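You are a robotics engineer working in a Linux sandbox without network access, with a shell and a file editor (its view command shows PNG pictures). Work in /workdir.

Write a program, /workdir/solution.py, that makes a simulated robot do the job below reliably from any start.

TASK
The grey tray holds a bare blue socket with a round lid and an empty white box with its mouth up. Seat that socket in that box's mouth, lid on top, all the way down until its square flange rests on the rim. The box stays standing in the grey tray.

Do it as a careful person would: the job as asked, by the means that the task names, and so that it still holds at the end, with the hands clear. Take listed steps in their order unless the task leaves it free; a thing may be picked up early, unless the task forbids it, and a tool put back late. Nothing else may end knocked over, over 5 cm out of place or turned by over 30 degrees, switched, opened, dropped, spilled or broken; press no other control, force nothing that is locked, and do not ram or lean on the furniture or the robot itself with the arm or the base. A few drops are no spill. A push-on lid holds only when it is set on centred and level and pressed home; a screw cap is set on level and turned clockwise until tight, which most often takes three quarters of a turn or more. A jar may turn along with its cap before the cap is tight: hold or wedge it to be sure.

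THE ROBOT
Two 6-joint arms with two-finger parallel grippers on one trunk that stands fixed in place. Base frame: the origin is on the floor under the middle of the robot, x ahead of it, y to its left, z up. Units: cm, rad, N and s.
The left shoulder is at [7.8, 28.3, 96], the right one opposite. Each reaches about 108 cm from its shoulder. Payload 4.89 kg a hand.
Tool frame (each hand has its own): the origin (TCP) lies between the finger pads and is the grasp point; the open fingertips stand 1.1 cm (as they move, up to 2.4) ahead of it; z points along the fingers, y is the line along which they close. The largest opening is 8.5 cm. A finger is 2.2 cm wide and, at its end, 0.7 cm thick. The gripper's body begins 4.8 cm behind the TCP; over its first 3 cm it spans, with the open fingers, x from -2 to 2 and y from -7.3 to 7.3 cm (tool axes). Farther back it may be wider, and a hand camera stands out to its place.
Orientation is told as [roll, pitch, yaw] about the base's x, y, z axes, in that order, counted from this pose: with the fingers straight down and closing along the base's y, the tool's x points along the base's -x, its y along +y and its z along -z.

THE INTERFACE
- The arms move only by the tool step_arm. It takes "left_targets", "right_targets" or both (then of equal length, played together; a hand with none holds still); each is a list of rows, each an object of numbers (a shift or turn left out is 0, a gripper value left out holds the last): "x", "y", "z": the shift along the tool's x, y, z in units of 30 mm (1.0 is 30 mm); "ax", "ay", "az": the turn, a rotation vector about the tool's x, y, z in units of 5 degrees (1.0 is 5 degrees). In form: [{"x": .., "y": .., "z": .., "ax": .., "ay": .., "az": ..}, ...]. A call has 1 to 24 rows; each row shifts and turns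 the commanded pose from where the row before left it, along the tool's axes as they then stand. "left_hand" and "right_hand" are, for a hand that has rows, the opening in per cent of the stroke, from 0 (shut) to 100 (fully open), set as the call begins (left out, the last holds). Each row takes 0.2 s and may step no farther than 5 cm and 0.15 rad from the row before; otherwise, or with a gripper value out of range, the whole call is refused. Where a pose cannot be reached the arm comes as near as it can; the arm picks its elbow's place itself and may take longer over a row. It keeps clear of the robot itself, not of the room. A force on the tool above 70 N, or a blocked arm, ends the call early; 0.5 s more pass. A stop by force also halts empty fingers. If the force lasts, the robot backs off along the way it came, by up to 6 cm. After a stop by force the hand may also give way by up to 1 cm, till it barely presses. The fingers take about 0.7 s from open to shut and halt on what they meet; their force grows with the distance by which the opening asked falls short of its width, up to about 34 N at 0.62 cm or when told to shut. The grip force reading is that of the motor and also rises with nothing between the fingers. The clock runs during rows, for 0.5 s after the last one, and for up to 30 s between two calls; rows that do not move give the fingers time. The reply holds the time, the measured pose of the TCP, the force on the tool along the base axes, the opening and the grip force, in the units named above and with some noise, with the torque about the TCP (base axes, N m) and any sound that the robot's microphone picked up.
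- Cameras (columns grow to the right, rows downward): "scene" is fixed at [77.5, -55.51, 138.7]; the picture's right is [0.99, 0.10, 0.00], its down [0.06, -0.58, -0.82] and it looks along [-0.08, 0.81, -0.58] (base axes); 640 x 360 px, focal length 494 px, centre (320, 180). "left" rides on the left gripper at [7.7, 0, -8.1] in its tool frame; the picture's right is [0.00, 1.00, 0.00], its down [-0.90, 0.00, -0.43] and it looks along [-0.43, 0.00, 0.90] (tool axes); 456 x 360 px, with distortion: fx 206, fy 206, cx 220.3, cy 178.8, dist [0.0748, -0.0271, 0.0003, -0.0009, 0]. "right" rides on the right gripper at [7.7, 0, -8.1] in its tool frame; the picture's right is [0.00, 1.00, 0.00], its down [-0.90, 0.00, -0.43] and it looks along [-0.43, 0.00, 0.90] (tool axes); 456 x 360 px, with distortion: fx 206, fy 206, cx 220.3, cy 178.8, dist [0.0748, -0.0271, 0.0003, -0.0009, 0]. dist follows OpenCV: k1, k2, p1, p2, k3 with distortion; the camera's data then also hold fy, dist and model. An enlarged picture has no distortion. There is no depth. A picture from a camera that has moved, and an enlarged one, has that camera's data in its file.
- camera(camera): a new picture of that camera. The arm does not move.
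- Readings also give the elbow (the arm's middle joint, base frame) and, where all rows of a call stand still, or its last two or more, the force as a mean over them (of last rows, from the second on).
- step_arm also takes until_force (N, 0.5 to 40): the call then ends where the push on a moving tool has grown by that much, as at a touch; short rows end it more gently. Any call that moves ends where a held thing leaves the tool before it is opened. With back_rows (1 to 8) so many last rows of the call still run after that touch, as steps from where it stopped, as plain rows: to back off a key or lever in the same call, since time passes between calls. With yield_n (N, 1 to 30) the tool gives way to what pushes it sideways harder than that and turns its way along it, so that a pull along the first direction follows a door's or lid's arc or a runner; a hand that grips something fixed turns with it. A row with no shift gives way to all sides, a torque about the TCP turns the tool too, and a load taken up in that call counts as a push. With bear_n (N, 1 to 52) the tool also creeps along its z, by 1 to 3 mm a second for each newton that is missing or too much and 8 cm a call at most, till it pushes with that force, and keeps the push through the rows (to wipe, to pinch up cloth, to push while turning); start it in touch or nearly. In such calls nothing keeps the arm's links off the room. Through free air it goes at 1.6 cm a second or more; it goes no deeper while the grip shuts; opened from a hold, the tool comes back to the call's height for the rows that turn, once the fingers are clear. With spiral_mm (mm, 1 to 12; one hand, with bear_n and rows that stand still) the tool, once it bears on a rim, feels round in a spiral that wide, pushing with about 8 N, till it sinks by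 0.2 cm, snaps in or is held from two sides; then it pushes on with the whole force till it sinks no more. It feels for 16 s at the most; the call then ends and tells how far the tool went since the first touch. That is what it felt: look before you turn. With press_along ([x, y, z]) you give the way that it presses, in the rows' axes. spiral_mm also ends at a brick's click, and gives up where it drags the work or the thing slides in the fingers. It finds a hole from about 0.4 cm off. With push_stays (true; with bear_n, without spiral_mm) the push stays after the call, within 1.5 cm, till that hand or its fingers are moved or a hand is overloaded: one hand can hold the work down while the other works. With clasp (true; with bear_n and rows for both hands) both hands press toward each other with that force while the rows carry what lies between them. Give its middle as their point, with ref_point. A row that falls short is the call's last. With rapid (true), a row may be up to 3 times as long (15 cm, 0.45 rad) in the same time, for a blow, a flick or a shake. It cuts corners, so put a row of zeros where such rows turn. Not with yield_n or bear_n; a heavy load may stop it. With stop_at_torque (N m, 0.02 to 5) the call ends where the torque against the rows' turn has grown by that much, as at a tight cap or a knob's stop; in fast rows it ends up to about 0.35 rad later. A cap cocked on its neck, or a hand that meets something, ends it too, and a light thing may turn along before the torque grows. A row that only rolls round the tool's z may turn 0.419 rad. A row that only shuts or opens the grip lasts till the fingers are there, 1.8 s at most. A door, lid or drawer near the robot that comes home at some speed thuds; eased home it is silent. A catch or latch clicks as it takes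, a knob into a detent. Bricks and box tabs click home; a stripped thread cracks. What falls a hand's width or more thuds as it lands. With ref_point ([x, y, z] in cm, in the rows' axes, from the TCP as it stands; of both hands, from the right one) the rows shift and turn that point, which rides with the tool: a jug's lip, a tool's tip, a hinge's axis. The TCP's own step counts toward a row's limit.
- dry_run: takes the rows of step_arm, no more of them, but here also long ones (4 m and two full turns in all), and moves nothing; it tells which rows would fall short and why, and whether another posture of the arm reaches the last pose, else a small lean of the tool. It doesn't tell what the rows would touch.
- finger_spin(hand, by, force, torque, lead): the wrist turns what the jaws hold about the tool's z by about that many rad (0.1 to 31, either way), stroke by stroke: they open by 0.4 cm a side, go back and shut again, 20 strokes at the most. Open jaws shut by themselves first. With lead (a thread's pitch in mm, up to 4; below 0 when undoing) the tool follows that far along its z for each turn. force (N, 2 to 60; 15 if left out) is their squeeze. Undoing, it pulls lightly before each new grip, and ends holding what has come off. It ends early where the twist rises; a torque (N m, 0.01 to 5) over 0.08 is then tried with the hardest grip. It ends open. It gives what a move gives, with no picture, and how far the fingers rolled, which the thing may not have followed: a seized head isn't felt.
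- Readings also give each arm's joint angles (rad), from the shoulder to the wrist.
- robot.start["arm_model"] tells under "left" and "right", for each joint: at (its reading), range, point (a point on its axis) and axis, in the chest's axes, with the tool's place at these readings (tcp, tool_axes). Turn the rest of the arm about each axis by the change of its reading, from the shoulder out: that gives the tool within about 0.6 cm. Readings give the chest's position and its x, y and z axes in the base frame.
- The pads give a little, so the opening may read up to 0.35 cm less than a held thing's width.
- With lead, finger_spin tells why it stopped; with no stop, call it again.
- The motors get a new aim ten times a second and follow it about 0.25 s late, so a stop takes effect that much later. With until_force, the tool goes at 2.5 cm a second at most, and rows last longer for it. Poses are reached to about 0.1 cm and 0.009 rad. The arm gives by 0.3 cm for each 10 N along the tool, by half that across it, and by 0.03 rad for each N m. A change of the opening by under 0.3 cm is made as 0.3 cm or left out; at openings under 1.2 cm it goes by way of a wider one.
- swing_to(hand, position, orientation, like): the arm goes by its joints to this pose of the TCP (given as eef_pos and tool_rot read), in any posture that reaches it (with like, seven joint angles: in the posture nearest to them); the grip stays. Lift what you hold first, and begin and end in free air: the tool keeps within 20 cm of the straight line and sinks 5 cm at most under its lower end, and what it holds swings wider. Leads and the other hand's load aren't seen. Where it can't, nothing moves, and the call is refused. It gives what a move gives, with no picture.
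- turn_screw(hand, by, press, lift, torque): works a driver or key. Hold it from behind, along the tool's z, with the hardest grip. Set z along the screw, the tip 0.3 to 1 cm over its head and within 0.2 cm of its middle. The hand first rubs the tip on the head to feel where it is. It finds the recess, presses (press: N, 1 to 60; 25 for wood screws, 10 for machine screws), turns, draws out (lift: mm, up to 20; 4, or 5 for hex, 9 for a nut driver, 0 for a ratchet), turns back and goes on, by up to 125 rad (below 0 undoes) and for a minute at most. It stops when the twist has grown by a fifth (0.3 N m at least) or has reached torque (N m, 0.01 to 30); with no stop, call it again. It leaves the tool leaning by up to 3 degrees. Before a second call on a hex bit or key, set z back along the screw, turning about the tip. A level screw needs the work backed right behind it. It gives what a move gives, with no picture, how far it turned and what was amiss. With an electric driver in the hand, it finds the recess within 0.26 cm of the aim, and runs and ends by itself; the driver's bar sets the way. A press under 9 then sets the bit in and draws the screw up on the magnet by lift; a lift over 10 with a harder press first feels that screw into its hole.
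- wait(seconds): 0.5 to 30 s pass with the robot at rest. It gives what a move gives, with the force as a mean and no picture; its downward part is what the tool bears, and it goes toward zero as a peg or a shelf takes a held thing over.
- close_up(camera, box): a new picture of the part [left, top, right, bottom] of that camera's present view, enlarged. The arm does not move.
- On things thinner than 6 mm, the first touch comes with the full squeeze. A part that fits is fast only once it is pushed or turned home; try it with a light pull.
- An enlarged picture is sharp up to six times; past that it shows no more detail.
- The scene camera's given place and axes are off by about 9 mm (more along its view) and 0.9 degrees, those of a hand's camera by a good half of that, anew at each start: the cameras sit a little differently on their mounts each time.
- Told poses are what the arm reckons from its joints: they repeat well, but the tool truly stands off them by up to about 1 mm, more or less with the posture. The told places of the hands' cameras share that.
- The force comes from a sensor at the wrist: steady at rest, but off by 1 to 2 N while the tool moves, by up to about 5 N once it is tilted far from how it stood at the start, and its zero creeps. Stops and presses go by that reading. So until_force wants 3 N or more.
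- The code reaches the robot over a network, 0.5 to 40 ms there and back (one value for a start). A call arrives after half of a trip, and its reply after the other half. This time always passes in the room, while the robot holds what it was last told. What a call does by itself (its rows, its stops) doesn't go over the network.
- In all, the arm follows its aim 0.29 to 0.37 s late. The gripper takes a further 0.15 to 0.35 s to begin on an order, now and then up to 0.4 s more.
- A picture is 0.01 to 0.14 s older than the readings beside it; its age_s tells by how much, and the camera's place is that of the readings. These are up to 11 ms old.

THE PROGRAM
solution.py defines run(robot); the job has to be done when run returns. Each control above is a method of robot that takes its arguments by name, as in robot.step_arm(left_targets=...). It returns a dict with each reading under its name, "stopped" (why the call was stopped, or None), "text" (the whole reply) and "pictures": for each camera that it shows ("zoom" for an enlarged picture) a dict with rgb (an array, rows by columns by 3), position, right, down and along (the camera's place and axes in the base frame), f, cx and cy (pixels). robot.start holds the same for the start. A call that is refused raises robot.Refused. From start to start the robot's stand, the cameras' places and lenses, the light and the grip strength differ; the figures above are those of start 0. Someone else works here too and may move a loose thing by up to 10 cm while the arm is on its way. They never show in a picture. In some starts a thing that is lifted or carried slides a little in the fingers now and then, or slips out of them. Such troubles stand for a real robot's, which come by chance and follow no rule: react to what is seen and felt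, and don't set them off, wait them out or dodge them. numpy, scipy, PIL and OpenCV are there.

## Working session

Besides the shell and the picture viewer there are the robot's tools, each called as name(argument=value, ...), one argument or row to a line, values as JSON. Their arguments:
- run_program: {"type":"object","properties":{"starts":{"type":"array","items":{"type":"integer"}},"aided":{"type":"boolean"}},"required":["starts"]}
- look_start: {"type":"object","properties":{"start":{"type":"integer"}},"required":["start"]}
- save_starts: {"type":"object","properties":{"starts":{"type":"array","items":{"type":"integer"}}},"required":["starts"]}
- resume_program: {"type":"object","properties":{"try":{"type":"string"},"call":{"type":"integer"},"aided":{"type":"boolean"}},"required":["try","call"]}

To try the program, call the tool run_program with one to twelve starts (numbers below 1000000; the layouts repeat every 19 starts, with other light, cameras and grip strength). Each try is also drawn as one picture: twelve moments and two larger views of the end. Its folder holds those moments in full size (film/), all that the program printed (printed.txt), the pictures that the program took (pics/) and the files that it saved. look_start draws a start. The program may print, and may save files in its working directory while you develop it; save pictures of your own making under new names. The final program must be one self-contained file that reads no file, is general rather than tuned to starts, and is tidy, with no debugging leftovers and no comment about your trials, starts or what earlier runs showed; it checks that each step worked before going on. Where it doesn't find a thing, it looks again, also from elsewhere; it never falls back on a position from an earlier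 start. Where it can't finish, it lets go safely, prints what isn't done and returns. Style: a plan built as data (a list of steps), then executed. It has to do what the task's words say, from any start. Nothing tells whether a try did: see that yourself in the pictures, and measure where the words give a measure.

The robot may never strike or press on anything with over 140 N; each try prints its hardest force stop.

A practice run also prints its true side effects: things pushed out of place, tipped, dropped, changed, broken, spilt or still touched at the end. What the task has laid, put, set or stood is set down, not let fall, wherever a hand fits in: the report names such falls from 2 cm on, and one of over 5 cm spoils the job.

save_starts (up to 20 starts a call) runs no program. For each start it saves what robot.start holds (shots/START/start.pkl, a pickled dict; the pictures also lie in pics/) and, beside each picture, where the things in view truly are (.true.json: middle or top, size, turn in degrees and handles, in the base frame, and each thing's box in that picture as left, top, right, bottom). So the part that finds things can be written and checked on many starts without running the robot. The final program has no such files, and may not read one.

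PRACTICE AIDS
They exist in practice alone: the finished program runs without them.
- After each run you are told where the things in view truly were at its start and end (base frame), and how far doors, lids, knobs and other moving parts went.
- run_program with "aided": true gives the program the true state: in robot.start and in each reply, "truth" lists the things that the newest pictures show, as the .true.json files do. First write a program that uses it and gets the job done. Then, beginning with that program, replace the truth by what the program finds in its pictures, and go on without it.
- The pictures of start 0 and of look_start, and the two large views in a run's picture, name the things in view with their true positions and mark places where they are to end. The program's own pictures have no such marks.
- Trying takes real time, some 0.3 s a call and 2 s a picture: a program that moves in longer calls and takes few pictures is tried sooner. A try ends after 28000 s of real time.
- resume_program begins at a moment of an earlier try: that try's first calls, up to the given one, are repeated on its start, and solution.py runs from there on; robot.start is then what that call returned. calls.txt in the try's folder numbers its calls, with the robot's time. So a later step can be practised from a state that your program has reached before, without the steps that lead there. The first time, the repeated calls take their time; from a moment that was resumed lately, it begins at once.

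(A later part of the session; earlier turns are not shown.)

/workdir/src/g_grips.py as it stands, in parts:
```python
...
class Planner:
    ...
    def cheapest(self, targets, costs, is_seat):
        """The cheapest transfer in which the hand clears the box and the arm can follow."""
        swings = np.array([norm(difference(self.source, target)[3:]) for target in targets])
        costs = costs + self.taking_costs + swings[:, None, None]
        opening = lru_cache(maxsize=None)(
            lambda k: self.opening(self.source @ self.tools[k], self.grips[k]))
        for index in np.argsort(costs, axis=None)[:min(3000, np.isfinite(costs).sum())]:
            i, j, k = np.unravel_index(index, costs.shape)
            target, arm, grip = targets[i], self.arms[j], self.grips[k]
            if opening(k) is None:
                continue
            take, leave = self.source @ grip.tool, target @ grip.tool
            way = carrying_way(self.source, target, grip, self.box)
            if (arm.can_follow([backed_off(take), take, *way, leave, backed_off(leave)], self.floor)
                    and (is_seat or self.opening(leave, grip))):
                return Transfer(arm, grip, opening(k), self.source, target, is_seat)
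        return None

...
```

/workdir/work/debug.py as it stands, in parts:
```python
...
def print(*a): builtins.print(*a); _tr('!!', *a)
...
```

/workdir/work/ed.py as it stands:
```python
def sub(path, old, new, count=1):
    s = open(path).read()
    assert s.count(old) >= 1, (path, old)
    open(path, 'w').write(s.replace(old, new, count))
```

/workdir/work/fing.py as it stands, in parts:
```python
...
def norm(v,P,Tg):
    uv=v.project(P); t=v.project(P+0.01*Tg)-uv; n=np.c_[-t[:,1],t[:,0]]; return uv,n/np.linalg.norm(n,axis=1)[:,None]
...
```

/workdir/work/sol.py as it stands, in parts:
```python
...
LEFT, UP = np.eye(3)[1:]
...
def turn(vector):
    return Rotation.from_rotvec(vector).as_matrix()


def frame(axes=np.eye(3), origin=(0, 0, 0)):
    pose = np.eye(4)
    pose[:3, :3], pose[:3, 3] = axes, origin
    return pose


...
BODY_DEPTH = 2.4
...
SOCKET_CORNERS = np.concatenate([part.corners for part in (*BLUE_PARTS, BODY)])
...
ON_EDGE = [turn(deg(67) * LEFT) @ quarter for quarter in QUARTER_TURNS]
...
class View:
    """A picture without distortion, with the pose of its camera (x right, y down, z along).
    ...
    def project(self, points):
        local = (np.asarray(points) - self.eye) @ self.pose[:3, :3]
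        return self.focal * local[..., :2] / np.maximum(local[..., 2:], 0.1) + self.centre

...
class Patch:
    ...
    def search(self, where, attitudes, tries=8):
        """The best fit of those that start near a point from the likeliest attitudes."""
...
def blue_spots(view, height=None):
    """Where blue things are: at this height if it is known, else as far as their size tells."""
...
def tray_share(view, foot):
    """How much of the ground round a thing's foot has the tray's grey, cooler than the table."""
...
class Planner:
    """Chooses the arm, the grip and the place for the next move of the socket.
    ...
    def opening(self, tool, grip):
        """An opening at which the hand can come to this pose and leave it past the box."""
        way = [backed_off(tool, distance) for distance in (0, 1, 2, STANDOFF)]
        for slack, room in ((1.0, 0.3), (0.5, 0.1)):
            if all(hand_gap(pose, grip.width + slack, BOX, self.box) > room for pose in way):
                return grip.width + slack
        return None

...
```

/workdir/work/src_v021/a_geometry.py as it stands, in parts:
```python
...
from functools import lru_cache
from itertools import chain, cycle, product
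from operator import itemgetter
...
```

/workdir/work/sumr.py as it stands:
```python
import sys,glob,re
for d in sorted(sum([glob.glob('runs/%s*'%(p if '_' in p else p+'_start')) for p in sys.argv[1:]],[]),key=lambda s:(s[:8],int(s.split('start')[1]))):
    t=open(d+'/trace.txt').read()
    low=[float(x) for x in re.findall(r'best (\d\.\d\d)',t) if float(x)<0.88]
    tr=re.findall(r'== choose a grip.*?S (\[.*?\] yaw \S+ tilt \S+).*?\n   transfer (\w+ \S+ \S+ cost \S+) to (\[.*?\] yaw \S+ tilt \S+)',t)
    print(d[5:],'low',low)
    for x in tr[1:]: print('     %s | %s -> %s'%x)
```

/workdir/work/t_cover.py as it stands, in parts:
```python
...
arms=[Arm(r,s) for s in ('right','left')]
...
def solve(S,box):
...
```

```bash
cd /workdir && python work/sumr.py 025 | cut -c1-200; grep -n -B16 -A8 "not seen as it was" runs/025_start304/trace.txt | cut -c1-190; for s in 302 304 306; do grep -B1 "neither hand" runs/025_start$s/trace.txt | head -1 | cut -c1-160; done
```

```text
025_start300 low [0.85]
     [98.23 -4.59 80.52] yaw -22.8 tilt 66.9 | right 0.3 1.3 cost 25.0 -> [ 85.12 -22.61  80.69] yaw -30.0 tilt 67.0
     [92.43 -8.98 80.75] yaw -38.2 tilt 0.3 | right 4.4 5.4 cost 0.0 -> [97.99  5.36 82.54] yaw -0.1 tilt 0.0
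025_start301 low [0.87, 0.82, 0.85, 0.83, 0.87, 0.82]
     [98.77  0.93 80.3 ] yaw -7.9 tilt 65.9 | right 0.3 1.3 cost 25.0 -> [ 84.59 -22.27  80.51] yaw 45.0 tilt 67.0
     [ 84.65 -22.35  80.12] yaw 46.3 tilt 66.9 | right 4.4 5.4 cost 1.7 -> [97.9   5.5  82.34] yaw 89.8 tilt 0.0
025_start302 low [0.87, 0.87]
     [89.4  -0.68 80.03] yaw 177.0 tilt 163.1 | right 4.4 5.4 cost 0.0 -> [98.01  5.38 82.36] yaw -0.1 tilt 0.0
     [89.46 -0.68 79.95] yaw 177.1 tilt 163.6 | right 5.15 6.15 cost 2.0 -> [ 85.24 -22.41  80.52] yaw 105.0 tilt 67.0
     [99.39 -2.24 79.39] yaw -173.5 tilt 179.0 | right 3.5 4.5 cost 3.0 -> [ 85.2  -22.43  80.66] yaw -75.0 tilt 82.0
     [ 89.19 -23.12  80.08] yaw -68.3 tilt 66.6 | right 4.4 5.4 cost 1.7 -> [98.01  5.39 82.35] yaw -90.1 tilt 0.0
025_start303 low []
     [100.47  -5.8   80.84] yaw -33.2 tilt 66.2 | right 0.3 1.3 cost 25.0 -> [ 85.75 -24.76  80.7 ] yaw -30.0 tilt 67.0
     [ 86.29 -24.99  79.27] yaw 164.9 tilt 64.9 | right 4.4 5.4 cost 1.0 -> [98.01  5.26 82.54] yaw 180.0 tilt 0.0
     [ 86.26 -24.97  79.34] yaw -18.9 tilt 65.1 | right 4.4 5.4 cost 1.0 -> [98.02  5.28 82.55] yaw -0.0 tilt 0.0
     [ 85.57 -24.81  80.35] yaw -30.4 tilt 66.0 | right 4.4 5.4 cost 0.7 -> [98.02  5.28 82.55] yaw -0.0 tilt 0.0
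     [92.37 -7.72 80.91] yaw -22.1 tilt 48.8 | right 4.4 5.4 cost 3.3 -> [98.01  5.26 82.54] yaw 0.0 tilt 0.0
025_start304 low [0.75, 0.87]
     [90.74  0.52 80.67] yaw 177.9 tilt 1.1 | right 4.4 5.4 cost 0.3 -> [92.95 10.44 82.43] yaw 180.0 tilt 0.0
     [90.74  0.56 80.63] yaw -1.9 tilt 0.1 | right 4.4 5.4 cost 0.7 -> [92.95 10.43 82.42] yaw -0.1 tilt 0.0
     [85.24  4.83 80.56] yaw -1.3 tilt 66.7 | right 4.4 5.4 cost 0.7 -> [92.95 10.43 82.42] yaw -0.1 tilt 0.0
     [85.24  4.83 80.54] yaw -1.4 tilt 67.0 | right 4.4 5.4 cost 1.7 -> [92.93 10.43 82.41] yaw -90.1 tilt 0.0
025_start305 low [0.62]
     [96.79 -6.6  80.75] yaw 4.9 tilt 1.8 | right 4.4 5.4 cost 0.7 -> [98.    0.44 82.52] yaw -0.1 tilt 0.0
     [100.62  -4.89  79.64] yaw 2.2 tilt 67.0 | right 0.3 1.3 cost 25.0 -> [ 85.8  -27.41  80.68] yaw 45.0 tilt 67.0
     [99.9  -4.81 80.68] yaw 52.9 tilt 66.5 | right 3.5 4.5 cost 3.0 -> [ 86.3  -27.66  80.68] yaw 45.0 tilt 67.0
     [ 86.31 -27.71  80.25] yaw 45.7 tilt 66.9 | right 4.4 5.4 cost 1.3 -> [97.97  0.57 82.51] yaw 89.8 tilt 0.0
025_start306 low [0.73, 0.81, 0.81, 0.77, 0.84, 0.85, 0.87]
     [89.24 -2.78 80.11] yaw 159.8 tilt 166.0 | right 4.4 5.4 cost 0.0 -> [98.01  5.4  82.56] yaw -0.0 tilt 0.0
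     [89.3  -2.77 80.02] yaw 159.7 tilt 166.7 | right 5.15 6.15 cost 2.0 -> [ 84.91 -22.44  80.71] yaw 105.0 tilt 67.0
     [ 84.95 -22.37  80.13] yaw 104.3 tilt 67.1 | right 4.4 5.4 cost 0.7 -> [97.99  5.41 82.55] yaw 180.0 tilt 0.0
025_start307 low []
     [93.25 10.93 82.5 ] yaw 14.4 tilt 0.1 | left 4.4 5.4 cost 1.0 -> [92.95 10.41 82.48] yaw -0.0 tilt 0.0
45-   24 step_arm right 4 {'right_hand': 63.529411764705884} t 26.0 [87.39, 0.92, 92.2] w 5.43 F [-1.5, -0.2, -1.3] 
46-   25 step_arm right 6 {} t 27.9 [87.37, 0.96, 85.77] w 5.39 F [-1.2, -0.3, -0.7] 
47-   26 close_up {'camera': 'right', 'box': [158, 152, 283, 251]} 
48-      fit 0.91 [90.75  0.5  80.68] yaw 177.9 tilt 0.9
49-      best 0.91
50-== approach the socket (0.0s) S [90.75  0.5  80.68] yaw 177.9 tilt 0.9 B [92.95 10.44 82.43] yaw -0.0 tilt 0.0
51-   27 step_arm right 3 {} t 29.2 [87.45, 0.93, 85.83] w 5.43 F [-1.1, -0.2, -1.0] 
52-   28 step_arm right 9 {'until_force': 8} t 31.7 [89.91, 0.65, 83.39] w 5.39 F [-1.5, -0.5, -1.3] 
53-== reach round the socket (0.0s) S [90.75  0.5  80.68] yaw 177.9 tilt 0.9 B [92.95 10.44 82.43] yaw -0.0 tilt 0.0
54-   29 step_arm right 4 {'right_hand': 0.0} t 33.8 [89.9, 0.66, 83.4] w 4.4 F [-1.5, 0.1, -1.2] 
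55-== grip the socket (0.0s) S [90.75  0.5  80.68] yaw 177.9 tilt 0.9 B [92.95 10.44 82.43] yaw -0.0 tilt 0.0
56-   30 close_up {'camera': 'right', 'box': [143, 170, 298, 292]} 
57-      fit 0.87 [90.75  0.53 80.7 ] yaw 178.1 tilt 0.2
58-      fit 0.88 [90.75  0.53 80.72] yaw -1.9 tilt 0.4
59-      best 0.88
60-== lift the socket (0.6s) S [90.75  0.5  80.68] yaw 177.9 tilt 0.9 B [92.95 10.44 82.43] yaw -0.0 tilt 0.0
61:!! lift the socket: the socket is not seen as it was gripped
62-   31 wait right 0 {} t 35.9 [89.9, 0.66, 83.4] w 4.4 F [-1.0, -0.2, -1.3] 
63-   32 step_arm right 4 {'right_hand': 63.529411764705884} t 37.8 [89.9, 0.66, 83.4] w 5.39 F [-1.4, -0.1, -1.0] 
64-   33 step_arm right 8 {} t 40.1 [87.38, 0.91, 92.18] w 5.39 F [-1.4, 0.1, -1.7] 
65-   34 swing_to right 0 {} t 41.2 [80.06, 2.34, 92.67] w 5.39 F [-1.1, -0.3, -1.4] 
66-   35 wait right 0 {} t 42.2 [80.04, 2.36, 92.68] w 5.39 F [-0.8, -0.3, -1.4] 
67-   36 step_arm right 4 {'right_hand': 100.0} t 44.3 [80.05, 2.36, 92.68] w 8.47 F [-1.0, -0.2, -1.3] 
68-   37 camera {'camera': 'right'} 
69-   38 close_up {'camera': 'right', 'box': [164, 115, 275, 203]} 
   transfer right 4.4 5.4 cost 0.0 to [98.01  5.38 82.36] yaw -0.1 tilt 0.0 [array([ 8.24, -2.94, 92.37]), array([ 2.54, -2.85, 94.15])] z [ 0.74  0.   -0.67] [
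   transfer right 4.4 5.4 cost 0.7 to [92.95 10.43 82.42] yaw -0.1 tilt 0.0 [array([12.31, -2.99, 92.4 ]), array([ 5.38, -2.94, 94.04])] z [ 0.73  0.11 -0.67] [
   transfer right 4.4 5.4 cost 0.0 to [98.01  5.4  82.56] yaw -0.0 tilt 0.0 [array([ 8.24, -2.95, 92.5 ]), array([ 2.56, -2.85, 94.35])] z [ 0.74  0.   -0.67] [
```

```bash
cd /workdir && cat > work/t_why.py <<'EOF'
import sys; sys.path.insert(0,'work')
from sol import *
import t_cover as tc
def case(B,d,yaw,up):
    box=frame(origin=(*B,82.5))
    ax=min((turn(deg(yaw)*UP)@l for l in ON_EDGE),key=lambda a:abs(a[2,0]-up))
    S=frame(ax,np.r_[np.add(B,d),78.3-(SOCKET_CORNERS@ax[2]).min()])
    P=Planner(tc.arms,tc.arms[0],box,S,[])
    good=[(j,i) for j,i in zip(*np.nonzero(np.isfinite(P.taking_costs))) if P.opening(S@P.grips[i].tool,P.grips[i])]
    print(B,d,'finite',np.isfinite(P.taking_costs).sum(),'clear',len(good),sorted({P.grips[i].width for j,i in good}), tc.solve(S,box))
case((98,5.4),(-4.4,-5.5),121,.9); case((93,10.4),(-5.2,-3.2),-62,-.9); case((98,5.4),(5.5,-2),41,0); case((98,5.4),(6.3,-3.1),-93,0)
EOF
python work/t_why.py
```

```text
(98, 5.4) (-4.4, -5.5) finite 190 clear 6 [0.3] ['FAIL']
(93, 10.4) (-5.2, -3.2) finite 158 clear 29 [0.3, 3.5] ['FAIL']
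(98, 5.4) (5.5, -2) finite 8 clear 0 [] ['FAIL']
(98, 5.4) (6.3, -3.1) finite 5 clear 0 [] ['FAIL']
```

```bash
cd /workdir && python - <<'EOF'
import sys; sys.path.insert(0,'work')
from ed import sub
g='src/g_grips.py'
sub(g,'''        for index in np.argsort(costs, axis=None)[:min(3000, np.isfinite(costs).sum())]:
            i, j, k = np.unravel_index(index, costs.shape)
            target, arm, grip = targets[i], self.arms[j], self.grips[k]
            if opening(k) is None:
                continue
''','''        order = np.argsort(costs, axis=None)[:np.isfinite(costs).sum()]
        choices = ((i, j, k) for i, j, k in zip(*np.unravel_index(order, costs.shape))
                   if opening(k))
        for i, j, k in islice(choices, 3000):
            target, arm, grip = targets[i], self.arms[j], self.grips[k]
''')
sub('src/a_geometry.py','chain, cycle, product','chain, cycle, islice, product')
EOF
sh dev.sh work/inject.py; python work/t_why.py; (timeout 560 python work/t_cover.py edge 160 5 > work/c_edge.txt & (timeout 280 python work/t_cover.py tight 60 2 > work/c_tight.txt; timeout 280 python work/t_cover.py lid 45 4 > work/c_lid.txt) & wait); grep -h -E "FAIL|LOOP|fail" work/c_edge.txt work/c_tight.txt work/c_lid.txt | cut -c1-150
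```

```text
(98, 5.4) (-4.4, -5.5) finite 190 clear 6 [0.3] ['r w0.3 78/30->77/30 tilt67', 'r w4.4 -7/21->70/56 tilt0']
(93, 10.4) (-5.2, -3.2) finite 158 clear 29 [0.3, 3.5] ['l w3.5 -62/41->-60/41 tilt67', 'r w4.4 131/19->-5/48 tilt0']
(98, 5.4) (5.5, -2) finite 8 clear 0 [] ['FAIL']
(98, 5.4) (6.3, -3.1) finite 5 clear 0 [] ['FAIL']
(98, 0.4) [ 0.9 -5.9] axis 165 hinge up 0.0 yaw 165 gap 0.5 ['FAIL'] 1.1s
edge fail 1 of 160 [ 0 88 72]
tight fail 0 of 60 [ 0 60]
lid fail 0 of 45 [ 0  0 43  2]
```

run_program(
  starts=[310,311,312,313,314,315,316,317,318,319],
)

```text
start 310: the program ran to its end; ended at 89 s after 56 calls; force stops 0; side effects: none; picture: runs/026_start310/film.png
truly, at the start (base frame, cm): lidded socket middle [98.1, -11.6, 80.1], turned -90.0 degrees; socket box mouth top [98.0, 0.4, 80.1], turned -90.0 degrees
truly, at the end (base frame, cm): lidded socket middle [98.1, 0.2, 81.9], turned 180.0 degrees; socket box mouth top [98.0, 0.4, 80.1], turned -90.0 degrees
truly, parts that move: socket lid turns from 0 (shut) to 115 (open) degrees: -0 at the start, -0 to -0 on the way, -0 at the end; gasket carton front flap turns from -90 (shut) to 8 (open) degrees: 8 at the start, 8 to 8 on the way, 8 at the end; gasket carton right flap turns from -90 (shut) to 0 (open) degrees: 0 at the start, 0 to 0 on the way, 0 at the end; socket box carton front flap turns from -90 (shut) to 58 (open) degrees: 58.5 at the start, 58.5 to 58.5 on the way, 58.5 at the end; socket lid turns from 0 (shut) to 115 (open) degrees: -0 at the start, -0 to -0 on the way, -0 at the end; socket lid turns from 0 (shut) to 115 (open) degrees: -0 at the start, -0 to -0 on the way, -0 at the end; socket lid turns from 0 (shut) to 115 (open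) degrees: -0 at the start, -0 to -0 on the way, -0 at the end; socket lid turns from 0 (shut) to 115 (open) degrees: -0 at the start, -0 to -0 on the way, -0 at the end
lift the socket: (dropped on purpose)
The socket is seated in the box.

start 311: the program ran to its end; ended at 148 s after 102 calls; force stops 0; side effects: none; picture: runs/026_start311/film.png
truly, at the start (base frame, cm): lidded socket middle [98.1, -6.6, 80.1], turned -90.0 degrees; socket box mouth top [98.0, 5.4, 80.1], turned -90.0 degrees
truly, at the end (base frame, cm): lidded socket middle [98.0, 5.4, 81.9], turned 0.0 degrees; socket box mouth top [98.0, 5.4, 80.1], turned -90.0 degrees
truly, parts that move: socket lid turns from 0 (shut) to 115 (open) degrees: -0 at the start, -0 to -0 on the way, -0 at the end; gasket carton front flap turns from -90 (shut) to 8 (open) degrees: 8 at the start, 8 to 8 on the way, 8 at the end; gasket carton right flap turns from -90 (shut) to 0 (open) degrees: 0 at the start, 0 to 0 on the way, 0 at the end; socket lid turns from 0 (shut) to 115 (open) degrees: -0 at the start, -0 to -0 on the way, -0 at the end; socket lid turns from 0 (shut) to 115 (open) degrees: -0 at the start, -0 to -0 on the way, -0 at the end; socket lid turns from 0 (shut) to 115 (open) degrees: -0 at the start, -0 to -0 on the way, -0 at the end; socket lid turns from 0 (shut) to 115 (open) degrees: -0 at the start, -0 to -0 on the way, -0 at the end; socket lid turns from 0 (shut) to 115 (open) degrees: -0 at the start, -0 to -0 on the way, -0 at the end
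approach the socket: the socket is no longer where it was
lift the socket: (dropped on purpose)
check the seat: the socket is not seated yet
The socket is seated in the box.

start 312: the program ran to its end; ended at 305 s after 194 calls; force stops 0; side effects: none; picture: runs/026_start312/film.png
truly, at the start (base frame, cm): lidded socket middle [98.1, -6.6, 80.1], turned -90.0 degrees; socket box mouth top [98.0, 5.4, 80.1], turned -90.0 degrees; cable gland middle [91.1, 7.2, 79.2], turned 125.0 degrees; socket box middle [98.0, 5.4, 80.4], turned -90.0 degrees; grey parts tray middle [95.0, -0.6, 78.7], turned -90.0 degrees
truly, at the end (base frame, cm): lidded socket middle [98.1, 5.9, 81.9], turned -177.0 degrees; socket box mouth top [98.1, 6.0, 80.1], turned -86.0 degrees
truly, parts that move: socket lid turns from 0 (shut) to 115 (open) degrees: -0 at the start, -0 to -0 on the way, -0 at the end; gasket carton front flap turns from -90 (shut) to 8 (open) degrees: 8 at the start, 8 to 8 on the way, 8 at the end; gasket carton right flap turns from -90 (shut) to 0 (open) degrees: 0 at the start, 0 to 0 on the way, 0 at the end; socket lid turns from 0 (shut) to 115 (open) degrees: -0 at the start, -0 to -0 on the way, -0 at the end; socket lid turns from 0 (shut) to 115 (open) degrees: -0 at the start, -0 to -0 on the way, -0 at the end; socket lid turns from 0 (shut) to 115 (open) degrees: -0 at the start, -0 to -0 on the way, -0 at the end; socket lid turns from 0 (shut) to 115 (open) degrees: -0 at the start, -0 to -0 on the way, -0 at the end; gasket carton back flap turns from -90 (shut) to 0 (open) degrees: -1.6 at the start, -1.6 to -1.6 on the way, -1.6 at the end
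approach the socket: the socket is no longer where it was
lift the socket: the right hand's move ended early (stopped in row 5 (right hand): the held thing left the tool; the commanded pose is now the measured one)
lift the socket: (dropped on purpose)
reach round the socket: the socket does not lie as it first seemed to
check the box: the left hand's move ended early (stopped in row 5 (left hand): the held thing left the tool; the commanded pose is now the measured one)
lift the socket: the right hand's move ended early (stopped in row 5 (right hand): the held thing left the tool; the commanded pose is now the measured one)
lift the socket: the right hand's move ended early (stopped in row 5 (right hand): the held thing left the tool; the commanded pose is now the measured one)
check the seat: the socket is not seated yet
The socket is seated in the box.

start 313: the program ran to its end; ended at 75 s after 59 calls; force stops 0; side effects: none; picture: runs/026_start313/film.png
truly, at the start (base frame, cm): lidded socket middle [98.1, -6.6, 80.1], turned -90.0 degrees; socket box mouth top [98.0, 5.4, 80.1], turned -90.0 degrees
truly, at the end (base frame, cm): lidded socket middle [98.1, 5.4, 81.9], turned -90.0 degrees; socket box mouth top [98.1, 5.4, 80.1], turned -90.0 degrees
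truly, parts that move: socket lid turns from 0 (shut) to 115 (open) degrees: -0 at the start, -0 to -0 on the way, -0 at the end; gasket carton front flap turns from -90 (shut) to 8 (open) degrees: 8 at the start, 8 to 8 on the way, 8 at the end; gasket carton right flap turns from -90 (shut) to 0 (open) degrees: 0 at the start, 0 to 0 on the way, 0 at the end; socket lid turns from 0 (shut) to 115 (open) degrees: -0 at the start, -0 to -0 on the way, -0 at the end; socket lid turns from 0 (shut) to 115 (open) degrees: -0 at the start, -0 to -0 on the way, -0 at the end; socket lid turns from 0 (shut) to 115 (open) degrees: -0 at the start, -0 to -0 on the way, -0 at the end; socket lid turns from 0 (shut) to 115 (open) degrees: -0 at the start, -0 to -0 on the way, -0 at the end; socket lid turns from 0 (shut) to 115 (open) degrees: -0 at the start, -0 to -0 on the way, -0 at the end
lift the socket: (dropped on purpose)
The socket is seated in the box.

start 314: the program ran to its end; ended at 136 s after 90 calls; force stops 0; side effects: none; picture: runs/026_start314/film.png
truly, at the start (base frame, cm): lidded socket middle [98.1, -6.6, 80.1], turned -90.0 degrees; socket box mouth top [98.0, 5.4, 80.1], turned -90.0 degrees; cable gland middle [91.1, 7.2, 79.2], turned 125.0 degrees
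truly, at the end (base frame, cm): lidded socket middle [98.0, 5.3, 81.9], turned -180.0 degrees; socket box mouth top [98.0, 5.4, 80.1], turned -90.0 degrees
truly, parts that move: socket lid turns from 0 (shut) to 115 (open) degrees: -0 at the start, -0 to -0 on the way, -0 at the end; gasket carton front flap turns from -90 (shut) to 8 (open) degrees: 8 at the start, 8 to 8 on the way, 8 at the end; socket lid turns from 0 (shut) to 115 (open) degrees: -0 at the start, -0 to -0 on the way, -0 at the end; gasket carton right flap turns from -90 (shut) to 0 (open) degrees: 0 at the start, 0 to 0 on the way, 0 at the end; socket lid turns from 0 (shut) to 115 (open) degrees: -0 at the start, -0 to -0 on the way, -0 at the end; socket lid turns from 0 (shut) to 115 (open) degrees: -0 at the start, -0 to -0 on the way, -0 at the end; socket lid turns from 0 (shut) to 115 (open) degrees: -0 at the start, -0 to -0 on the way, -0 at the end; socket lid turns from 0 (shut) to 115 (open) degrees: -0 at the start, -0 to -0 on the way, -0 at the end
lift the socket: (dropped on purpose)
check the seat: the socket is not seated yet
The socket is seated in the box.

start 315: the program ran to its end; ended at 270 s after 169 calls; force stops 0; side effects: none; picture: runs/026_start315/film.png
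truly, at the start (base frame, cm): lidded socket middle [98.1, -6.6, 80.1], turned -90.0 degrees; socket box mouth top [98.0, 5.4, 80.1], turned -90.0 degrees; cable gland middle [91.1, 7.2, 79.2], turned 125.0 degrees; socket lid middle [97.9, -6.6, 81.8], turned to -0.0 degrees (shut 0.0, open 115.0)
truly, at the end (base frame, cm): lidded socket middle [97.9, 5.7, 81.9], turned 90.0 degrees; socket box mouth top [98.0, 5.7, 80.1], turned -90.0 degrees
truly, parts that move: socket lid turns from 0 (shut) to 115 (open) degrees: -0 at the start, -0 to -0 on the way, -0 at the end; gasket carton front flap turns from -90 (shut) to 8 (open) degrees: 8 at the start, 8 to 8 on the way, 8 at the end; gasket carton right flap turns from -90 (shut) to 0 (open) degrees: 0 at the start, 0 to 0 on the way, 0 at the end; socket lid turns from 0 (shut) to 115 (open) degrees: -0 at the start, -0 to -0 on the way, -0 at the end; socket lid turns from 0 (shut) to 115 (open) degrees: -0 at the start, -0 to -0 on the way, -0 at the end; socket lid turns from 0 (shut) to 115 (open) degrees: -0 at the start, -0 to -0 on the way, -0 at the end; socket lid turns from 0 (shut) to 115 (open) degrees: -0 at the start, -0 to -0 on the way, -0 at the end; gasket carton back flap turns from -90 (shut) to 0 (open) degrees: -1.6 at the start, -1.6 to -1.6 on the way, -1.6 at the end
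approach the socket: the socket is no longer where it was
lift the socket: (dropped on purpose)
lower the socket: the socket has left the fingers
lift the socket: the socket has left the fingers
lift the socket: the right hand's move ended early (stopped in row 5 (right hand): the held thing left the tool; the commanded pose is now the measured one)
lift the socket: the right hand's move ended early (stopped in row 6 (right hand): the held thing left the tool; the commanded pose is now the measured one)
lower the socket: the socket has left the fingers
lift the socket: the socket has left the fingers
The socket is seated in the box.

start 316: the program ran to its end; ended at 579 s after 344 calls; force stops 0; side effects: none; picture: runs/026_start316/film.png
truly, at the start (base frame, cm): lidded socket middle [98.1, -6.6, 80.1], turned -90.0 degrees; socket box mouth top [98.0, 5.4, 80.1], turned -90.0 degrees
truly, at the end (base frame, cm): lidded socket middle [98.1, 6.6, 81.9], turned -14.0 degrees; socket box mouth top [98.0, 6.6, 80.1], turned -104.0 degrees
truly, parts that move: socket lid turns from 0 (shut) to 115 (open) degrees: -0 at the start, -0 to -0 on the way, -0 at the end; gasket carton front flap turns from -90 (shut) to 8 (open) degrees: 8 at the start, 8 to 8 on the way, 8 at the end; gasket carton right flap turns from -90 (shut) to 0 (open) degrees: 0 at the start, 0 to 0 on the way, 0 at the end; socket lid turns from 0 (shut) to 115 (open) degrees: -0 at the start, -0 to -0 on the way, -0 at the end; socket lid turns from 0 (shut) to 115 (open) degrees: -0 at the start, -0 to -0 on the way, -0 at the end; socket lid turns from 0 (shut) to 115 (open) degrees: -0 at the start, -0 to -0 on the way, -0 at the end; socket lid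 turns from 0 (shut) to 115 (open) degrees: -0 at the start, -0 to -0 on the way, -0 at the end; socket lid turns from 0 (shut) to 115 (open) degrees: -0 at the start, -0 to -0 on the way, -0 at the end
lift the socket: (dropped on purpose)
check the seat: the socket is not seated yet
lift the socket: the right hand's move ended early (stopped in row 5 (right hand): the held thing left the tool; the commanded pose is now the measured one)
lift the socket: the right hand's move ended early (stopped in row 5 (right hand): the held thing left the tool; the commanded pose is now the measured one)
lift the socket: the right hand's move ended early (stopped in row 5 (right hand): the held thing left the tool; the commanded pose is now the measured one)
lift the socket: the socket is not seen as it was gripped
approach the socket: the socket is no longer where it was
reach round the socket: the socket does not lie as it first seemed to
lower the socket: the socket is not seen as it was gripped
lift the socket: the socket is not seen as it was gripped
approach the socket: the socket is no longer where it was
carry the socket: the arm cannot bring the socket there as it is now held
check the seat: the socket is not seated yet
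The socket is seated in the box.

start 317: the program ran to its end; ended at 396 s after 240 calls; force stops 0; side effects: none; picture: runs/026_start317/film.png
truly, at the start (base frame, cm): lidded socket middle [98.1, -6.6, 80.1], turned -90.0 degrees; socket box mouth top [98.0, 5.4, 80.1], turned -90.0 degrees
truly, at the end (base frame, cm): lidded socket middle [98.0, 5.4, 81.9], turned -90.0 degrees; socket box mouth top [98.0, 5.4, 80.1], turned -90.0 degrees
truly, parts that move: socket lid turns from 0 (shut) to 115 (open) degrees: -0 at the start, -0 to -0 on the way, -0 at the end; gasket carton front flap turns from -90 (shut) to 8 (open) degrees: 8 at the start, 8 to 8 on the way, 8 at the end; gasket carton right flap turns from -90 (shut) to 0 (open) degrees: 0 at the start, 0 to 0 on the way, 0 at the end; socket lid turns from 0 (shut) to 115 (open) degrees: -0 at the start, -0 to -0 on the way, -0 at the end; socket lid turns from 0 (shut) to 115 (open) degrees: -0 at the start, -0 to -0 on the way, -0 at the end; socket lid turns from 0 (shut) to 115 (open) degrees: -0 at the start, -0 to -0 on the way, -0 at the end; socket lid turns from 0 (shut) to 115 (open) degrees: -0 at the start, -0 to -0 on the way, -0 at the end; socket lid turns from 0 (shut) to 115 (open) degrees: -0 at the start, -0 to -0 on the way, -0 at the end
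lift the socket: the right hand's move ended early (stopped in row 6 (right hand): the held thing left the tool; the commanded pose is now the measured one)
lift the socket: (dropped on purpose)
check the seat: the socket is not seated yet
approach the socket: the socket is no longer where it was
lift the socket: the right hand's move ended early (stopped in row 5 (right hand): the held thing left the tool; the commanded pose is now the measured one)
approach the socket: the socket is no longer where it was
lift the socket: the socket is not seen as it was gripped
check the box: the right hand's move ended early (stopped in row 24 (right hand): the held thing left the tool; the commanded pose is now the measured one)
approach the socket: the socket is no longer where it was
lift the socket: the right hand's move ended early (stopped in row 5 (right hand): the held thing left the tool; the commanded pose is now the measured one)
The socket is seated in the box.

start 318: the program ran to its end; ended at 216 s after 136 calls; force stops 0; side effects: none; picture: runs/026_start318/film.png
truly, at the start (base frame, cm): lidded socket middle [98.1, -6.6, 80.1], turned -90.0 degrees; socket box mouth top [98.0, 5.4, 80.1], turned -90.0 degrees
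truly, at the end (base frame, cm): lidded socket middle [98.0, 5.9, 81.9], turned 180.0 degrees; socket box mouth top [98.0, 6.1, 80.1], turned -90.0 degrees
truly, parts that move: socket lid turns from 0 (shut) to 115 (open) degrees: -0 at the start, -0 to -0 on the way, -0 at the end; socket lid turns from 0 (shut) to 115 (open) degrees: -0 at the start, -0 to -0 on the way, -0 at the end; gasket carton right flap turns from -90 (shut) to 0 (open) degrees: 0 at the start, 0 to 0 on the way, 0 at the end; socket lid turns from 0 (shut) to 115 (open) degrees: -0 at the start, -0 to -0 on the way, -0 at the end; gasket carton front flap turns from -90 (shut) to 8 (open) degrees: 8 at the start, 8 to 8 on the way, 8 at the end; socket lid turns from 0 (shut) to 115 (open) degrees: -0 at the start, -0 to -0 on the way, -0 at the end; socket lid turns from 0 (shut) to 115 (open) degrees: -0 at the start, -0 to -0 on the way, -0 at the end; socket lid turns from 0 (shut) to 115 (open) degrees: -0 at the start, -0 to -0 on the way, -0 at the end
find the socket: the socket is not in sight
find the tray: it found no way there; nothing moved
approach the socket: the socket is no longer where it was
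lift the socket: the left hand's move ended early (stopped in row 6 (left hand): the held thing left the tool; the commanded pose is now the measured one)
reach round the socket: the socket does not lie as it first seemed to
lift the socket: the right hand's move ended early (stopped in row 6 (right hand): the held thing left the tool; the commanded pose is now the measured one)
lift the socket: (dropped on purpose)
The socket is seated in the box.

start 319: the program ran to its end; ended at 195 s after 135 calls; force stops 0; side effects: none; picture: runs/026_start319/film.png
truly, at the start (base frame, cm): lidded socket middle [98.1, -6.6, 80.1], turned -90.0 degrees; socket box mouth top [98.0, 5.4, 80.1], turned -90.0 degrees; cable gland middle [91.1, 7.2, 79.2], turned 125.0 degrees
truly, at the end (base frame, cm): lidded socket middle [97.9, 5.5, 81.9], turned 89.0 degrees; socket box mouth top [98.0, 5.4, 80.1], turned -91.0 degrees
truly, parts that move: socket lid turns from 0 (shut) to 115 (open) degrees: -0 at the start, -0 to -0 on the way, -0 at the end; gasket carton front flap turns from -90 (shut) to 8 (open) degrees: 8 at the start, 8 to 8 on the way, 8 at the end; gasket carton right flap turns from -90 (shut) to 0 (open) degrees: 0 at the start, 0 to 0 on the way, 0 at the end; socket lid turns from 0 (shut) to 115 (open) degrees: -0 at the start, -0 to -0 on the way, -0 at the end; socket lid turns from 0 (shut) to 115 (open) degrees: -0 at the start, -0 to -0 on the way, -0 at the end; socket lid turns from 0 (shut) to 115 (open) degrees: -0 at the start, -0 to -0 on the way, -0 at the end; socket lid turns from 0 (shut) to 115 (open) degrees: -0 at the start, -0 to -0 on the way, -0 at the end; gasket carton back flap turns from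 -90 (shut) to 0 (open) degrees: -1.6 at the start, -1.6 to -1.6 on the way, -1.6 at the end
approach the socket: the socket is no longer where it was
lift the socket: (dropped on purpose)
carry the socket: the right hand's move ended early (stopped in row 5 (right hand): the held thing left the tool; the commanded pose is now the measured one)
check the seat: the socket is not seated yet
reach round the socket: the socket does not lie as it first seemed to
The socket is seated in the box.
```

```bash
cd /workdir && grep -v -E "wait" runs/026_start318/trace.txt | cut -c1-170 | head -70; cat work/t_slips.py
```

```text
   1 camera {'camera': 'scene'} 
== find the tray (0.1s) S None B None
   2 swing_to left 0 {} t 1.6 [51.99, 42.03, 108.0] w 8.52 F [0.3, -0.7, 0.2] 
   4 swing_to right 0 {} t 7.2 [-53.44, -79.71, 72.61] w 8.52 F [0.6, -2.5, 0.9] 
   6 close_up {'camera': 'right', 'box': [46, 86, 392, 360]} 
      outline 0.98 [-53.18 -79.81  72.8 ] yaw -10.0 tilt 131.6
   7 camera {'camera': 'right'} 
   refused swing_to it found no way there; nothing moved
   9 swing_to right 0 {} t 10.4 [-57.77, -85.5, 75.62] w 8.52 F [-0.5, -2.2, 1.6] 
   11 camera {'camera': 'right'} 
   12 swing_to right 0 {} t 12.9 [-53.61, -70.09, 75.6] w 8.52 F [0.3, -2.5, 1.1] 
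   14 camera {'camera': 'right'} 
      best 0.00
== find the socket (1.0s) S None B None
!! find the socket: the socket is not in sight
   refused swing_to it found no way there; nothing moved
== find the tray (0.0s) S None B None
!! find the tray: it found no way there; nothing moved
   16 swing_to right 0 {} t 18.2 [51.99, -41.96, 108.01] w 8.52 F [-0.1, -0.2, 0.1] 
   18 swing_to left 0 {} t 23.1 [72.03, 12.6, 108.02] w 8.52 F [-1.2, 0.7, 0.2] 
   20 close_up {'camera': 'left', 'box': [45, 86, 392, 360]} 
      outline 1.00 [ 72.1   12.51 107.87] yaw 0.1 tilt 132.2
   21 camera {'camera': 'left'} 
== find the tray (1.0s) S None B None
   22 swing_to left 0 {} t 27.8 [81.6, -7.02, 101.72] w 8.52 F [-1.4, 1.0, 0.9] 
   24 camera {'camera': 'left'} 
   25 close_up {'camera': 'left', 'box': [190, 124, 275, 191]} 
      fit 0.96 [98.02 -6.61 80.59] yaw 0.0 tilt 0.2
      best 0.96
== find the socket (0.7s) S [98.02 -6.61 80.59] yaw 0.0 tilt 0.2 B None
   26 close_up {'camera': 'left', 'box': [134, 120, 193, 166]} 
      outline 1.00 [98.01  5.38 82.4 ] yaw -0.0 tilt 0.0
== find the box (0.3s) S [98.02 -6.61 80.59] yaw 0.0 tilt 0.2 B [98.01  5.38 82.4 ] yaw -0.0 tilt 0.0
== choose a grip (0.7s) S [98.02 -6.61 80.59] yaw 0.0 tilt 0.2 B [98.01  5.38 82.4 ] yaw -0.0 tilt 0.0
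   transfer left 4.4 5.4 cost 0.0 to [98.01  5.38 82.4 ] yaw -0.0 tilt 0.0 [array([ 1.83, -2.84, 92.45]), array([ 7.86, -2.94, 94.04])] z [ 0.74  0.   -0.67] [ 0.74 -0.  
   27 swing_to left 0 {} t 32.9 [94.53, -6.62, 92.2] w 8.52 F [-0.9, 0.4, 1.0] 
   29 step_arm left 4 {'left_hand': 63.529411764705884} t 36.1 [94.52, -6.64, 92.2] w 5.44 F [-1.2, 0.7, 0.8] 
   30 step_arm left 6 {} t 38.0 [94.63, -6.6, 85.67] w 5.44 F [-1.4, 0.7, 1.1] 
   31 close_up {'camera': 'left', 'box': [157, 156, 282, 254]} 
      fit 0.02 [98.06 -6.41 80.63] yaw -11.4 tilt 2.5
      fit 0.87 [99.9  -1.36 79.7 ] yaw 96.8 tilt 9.2
      best 0.87
== approach the socket (1.0s) S [98.02 -6.61 80.59] yaw 0.0 tilt 0.2 B [98.01  5.38 82.4 ] yaw -0.0 tilt 0.0
!! approach the socket: the socket is no longer where it was
   32 step_arm left 7 {} t 41.1 [91.98, -6.66, 92.23] w 5.44 F [-1.2, 0.5, 0.2] 
   33 swing_to left 0 {} t 42.3 [88.17, -8.38, 92.6] w 5.44 F [-1.0, 1.2, 0.6] 
   35 step_arm left 4 {'left_hand': 100.0} t 45.4 [88.12, -8.35, 92.59] w 8.52 F [-0.7, 0.8, 1.0] 
   36 camera {'camera': 'left'} 
   37 close_up {'camera': 'left', 'box': [127, 107, 235, 192]} 
      fit 0.95 [99.56 -1.49 80.56] yaw 8.1 tilt 0.5
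      best 0.95
== find the socket (0.8s) S [99.56 -1.49 80.56] yaw 8.1 tilt 0.5 B [98.01  5.38 82.4 ] yaw -0.0 tilt 0.0
   38 close_up {'camera': 'left', 'box': [76, 112, 161, 178]} 
      outline 1.00 [98.    5.37 82.4 ] yaw -0.0 tilt 0.0
== find the box (0.4s) S [99.56 -1.49 80.56] yaw 8.1 tilt 0.5 B [98.    5.37 82.4 ] yaw -0.0 tilt 0.0
== choose a grip (0.0s) S [99.56 -1.49 80.56] yaw 8.1 tilt 0.5 B [98.    5.37 82.4 ] yaw -0.0 tilt 0.0
   transfer left 4.4 5.4 cost 0.0 to [98.    5.37 82.4 ] yaw -0.0 tilt 0.0 [array([ 2.03, -2.76, 92.38]), array([ 7.86, -2.94, 94.04])] z [ 0.74  0.1  -0.66] [ 0.74 -0.  
   39 swing_to left 0 {} t 47.9 [96.11, -2.0, 92.2] w 8.52 F [-1.4, 0.0, 0.9] 
   41 step_arm left 4 {'left_hand': 63.529411764705884} t 51.0 [96.1, -2.01, 92.23] w 5.44 F [-1.2, 0.3, 0.7] 
   42 step_arm left 6 {} t 52.9 [96.07, -1.91, 85.62] w 5.44 F [-1.3, 0.4, 1.2] 
   43 close_up {'camera': 'left', 'box': [158, 155, 282, 252]} 
      fit 0.95 [99.54 -1.5  80.65] yaw 8.3 tilt 0.4
      best 0.95
== approach the socket (0.1s) S [99.54 -1.5  80.65] yaw 8.3 tilt 0.4 B [98.    5.37 82.4 ] yaw -0.0 tilt 0.0
   44 step_arm left 3 {} t 54.4 [96.15, -1.95, 85.69] w 5.44 F [-1.1, 0.8, 0.9] 
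   45 step_arm left 9 {'until_force': 8} t 56.9 [98.72, -1.65, 83.35] w 5.44 F [-1.6, 0.7, 0.9] 
== reach round the socket (0.0s) S [99.54 -1.5  80.65] yaw 8.3 tilt 0.4 B [98.    5.37 82.4 ] yaw -0.0 tilt 0.0
   46 step_arm left 4 {'left_hand': 0.0} t 59.0 [98.72, -1.65, 83.36] w 4.4 F [-1.7, 0.4, 1.0] 
== grip the socket (0.0s) S [99.54 -1.5  80.65] yaw 8.3 tilt 0.4 B [98.    5.37 82.4 ] yaw -0.0 tilt 0.0
   47 close_up {'camera': 'left', 'box': [143, 173, 296, 293]} 
import glob,re,sys
for f in sorted(glob.glob('runs/*/trace.txt')):
    t=open(f).read(); parts=re.split(r'\n   transfer ',t)[1:]; out=[]; bad=False
    for p in parts:
        if '== grip the socket' not in p: continue
        w=p.split()[1]; g=p[p.index('== grip the socket'):]
        cut=g.split('dropped on purpose')[0]
        sl=re.findall(r'slide (\S+) cm (\S+) deg',cut); m=re.search(r'step_arm \w+ (\d+) .* w (\S+) F.*stopped in row (\d+).*held thing left',cut)
        big=[f'{a}/{b}' for a,b in sl if float(a)>.25 or float(b)>4]
        z=re.search(r' z \[(.*?)\]',p).group(1).split()[2]
        bad|=bool(m or big)
        out.append(f"{w}(z{z})"+(':OUT r%s/%s'%(m.group(3),m.group(1)) if m else ':inj' if 'purpose' in g else ':ok')+(' '+','.join(big) if big else ''))
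    if bad: print(f[5:-10],' | '.join(out))
```

```bash
cd /workdir && python - <<'EOF'
import glob,cv2,numpy as np
fs=sorted(glob.glob('runs/026_start318/pics/*.png'))
print([f.split('/')[-1] for f in fs[:22]])
sel=[f for f in fs[3:]][:12]
t=[]
for f in sel:
    im=cv2.resize(cv2.imread(f),(380,300)); cv2.putText(im,f.split('/')[-1],(5,20),0,0.6,(0,255,255),2); t.append(im)
cv2.imwrite('work/look318.png',np.vstack([np.hstack(t[i:i+4]) for i in (0,4,8)]))
EOF
```

```text
['000_left.png', '000_right.png', '000_scene.png', '001_scene.png', '007_zoom.png', '008_right.png', '012_right.png', '016_right.png', '024_zoom.png', '025_left.png', '028_left.png', '029_zoom.png', '030_zoom.png', '037_zoom.png', '043_left.png', '044_zoom.png', '045_zoom.png', '052_zoom.png', '057_zoom.png', '065_left.png', '066_zoom.png', '067_zoom.png']
```

View /workdir/work/look318.png

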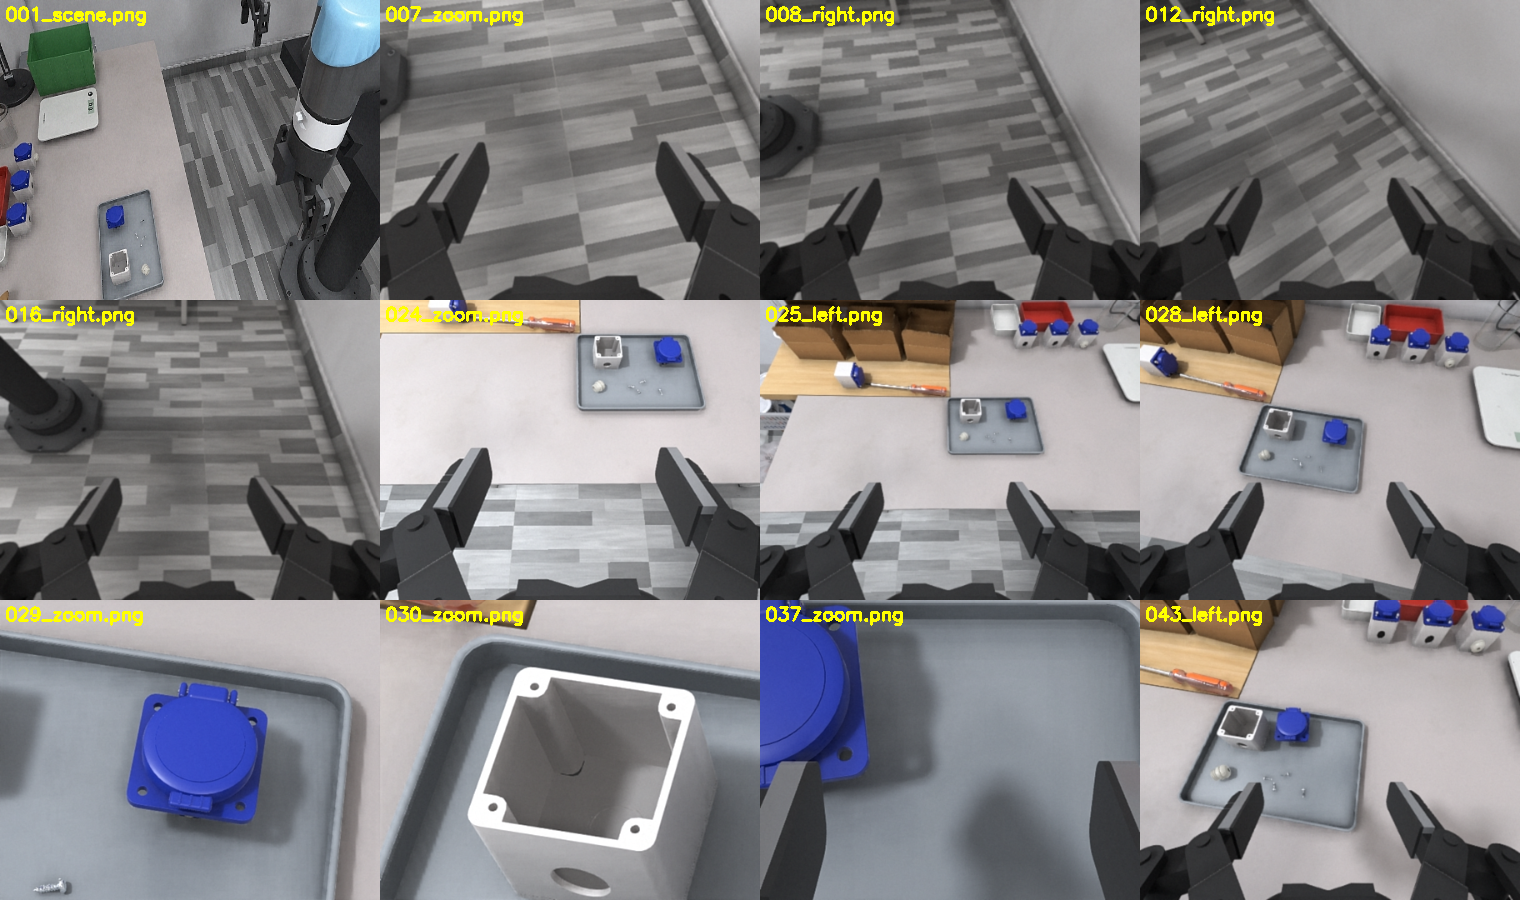

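```bash
cd /workdir && cat > work/t_scene.py <<'EOF'
import sys,glob,json,re; sys.path.insert(0,'work')
from sol import *
from PIL import Image
np.set_printoptions(precision=1,suppress=True,linewidth=200)
def load(f):
    j=json.load(open(f[:-4]+'.json')); j['rgb']=np.array(Image.open(f).convert('RGB')); return j
seen={}
for f in sorted(glob.glob('runs/*/pics/001_scene.png')): seen[int(re.search(r'start(\d+)',f).group(1))]=f
for f in sorted(glob.glob('shots/*/pics/000_scene.png')): seen.setdefault(int(f.split('/')[1]),f)
L=np.array([(93,-1.6,81.2),(98,-11.6,81.2),(98,-6.6,81.2)])
if __name__=='__main__':
    good=[];bad=[]
    for s,f in sorted(seen.items()):
        v=View(load(f)); px=v.project(L)
        for sp in blue_spots(v):
            sh=tray_share(v,sp-(BODY_DEPTH+1)*UP); p=v.project(sp); c=v.rgb[int(p[1]+.5),int(p[0]+.5)]
            (good if norm(px-p,axis=1).min()<22 and norm(L-sp,axis=1).min()<25 else bad).append((s,sp,sh,c))
    print(len(seen),'starts; true spots',len(good),'share',np.percentile([g[2] for g in good],[0,2,10,50]).round(2).tolist())
    P=np.array([g[1] for g in good]); print('range',P.min(0),P.max(0))
    C=np.array([g[3] for g in good]); print('true (g-r)/(b-r)',np.percentile((C[:,1]-C[:,0])/(C[:,2]-C[:,0]),[0,50,100]).round(2).tolist())
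    print('missing',sorted(set(seen)-{g[0] for g in good}))
    for s,sp,sh,c in bad:
        if sh>0.25: print(s,sp,'%.2f'%sh,c,'true share',[round(g[2],2) for g in good if g[0]==s])
EOF
python work/t_scene.py
```

```text
116 starts; true spots 116 share [0.59, 0.6, 0.65, 0.75]
range [ 90.9 -13.8  75.8] [101.1   2.4  86.9]
true (g-r)/(b-r) [-0.04, 0.12, 0.17]
missing []
318 [-39.6 -82.1  55.6] 1.00 [132. 181. 217.] true share [np.float64(0.78)]
1705 [149.   95.3  61.2] 0.40 [ 46.  54. 139.] true share [np.float64(0.64)]
```

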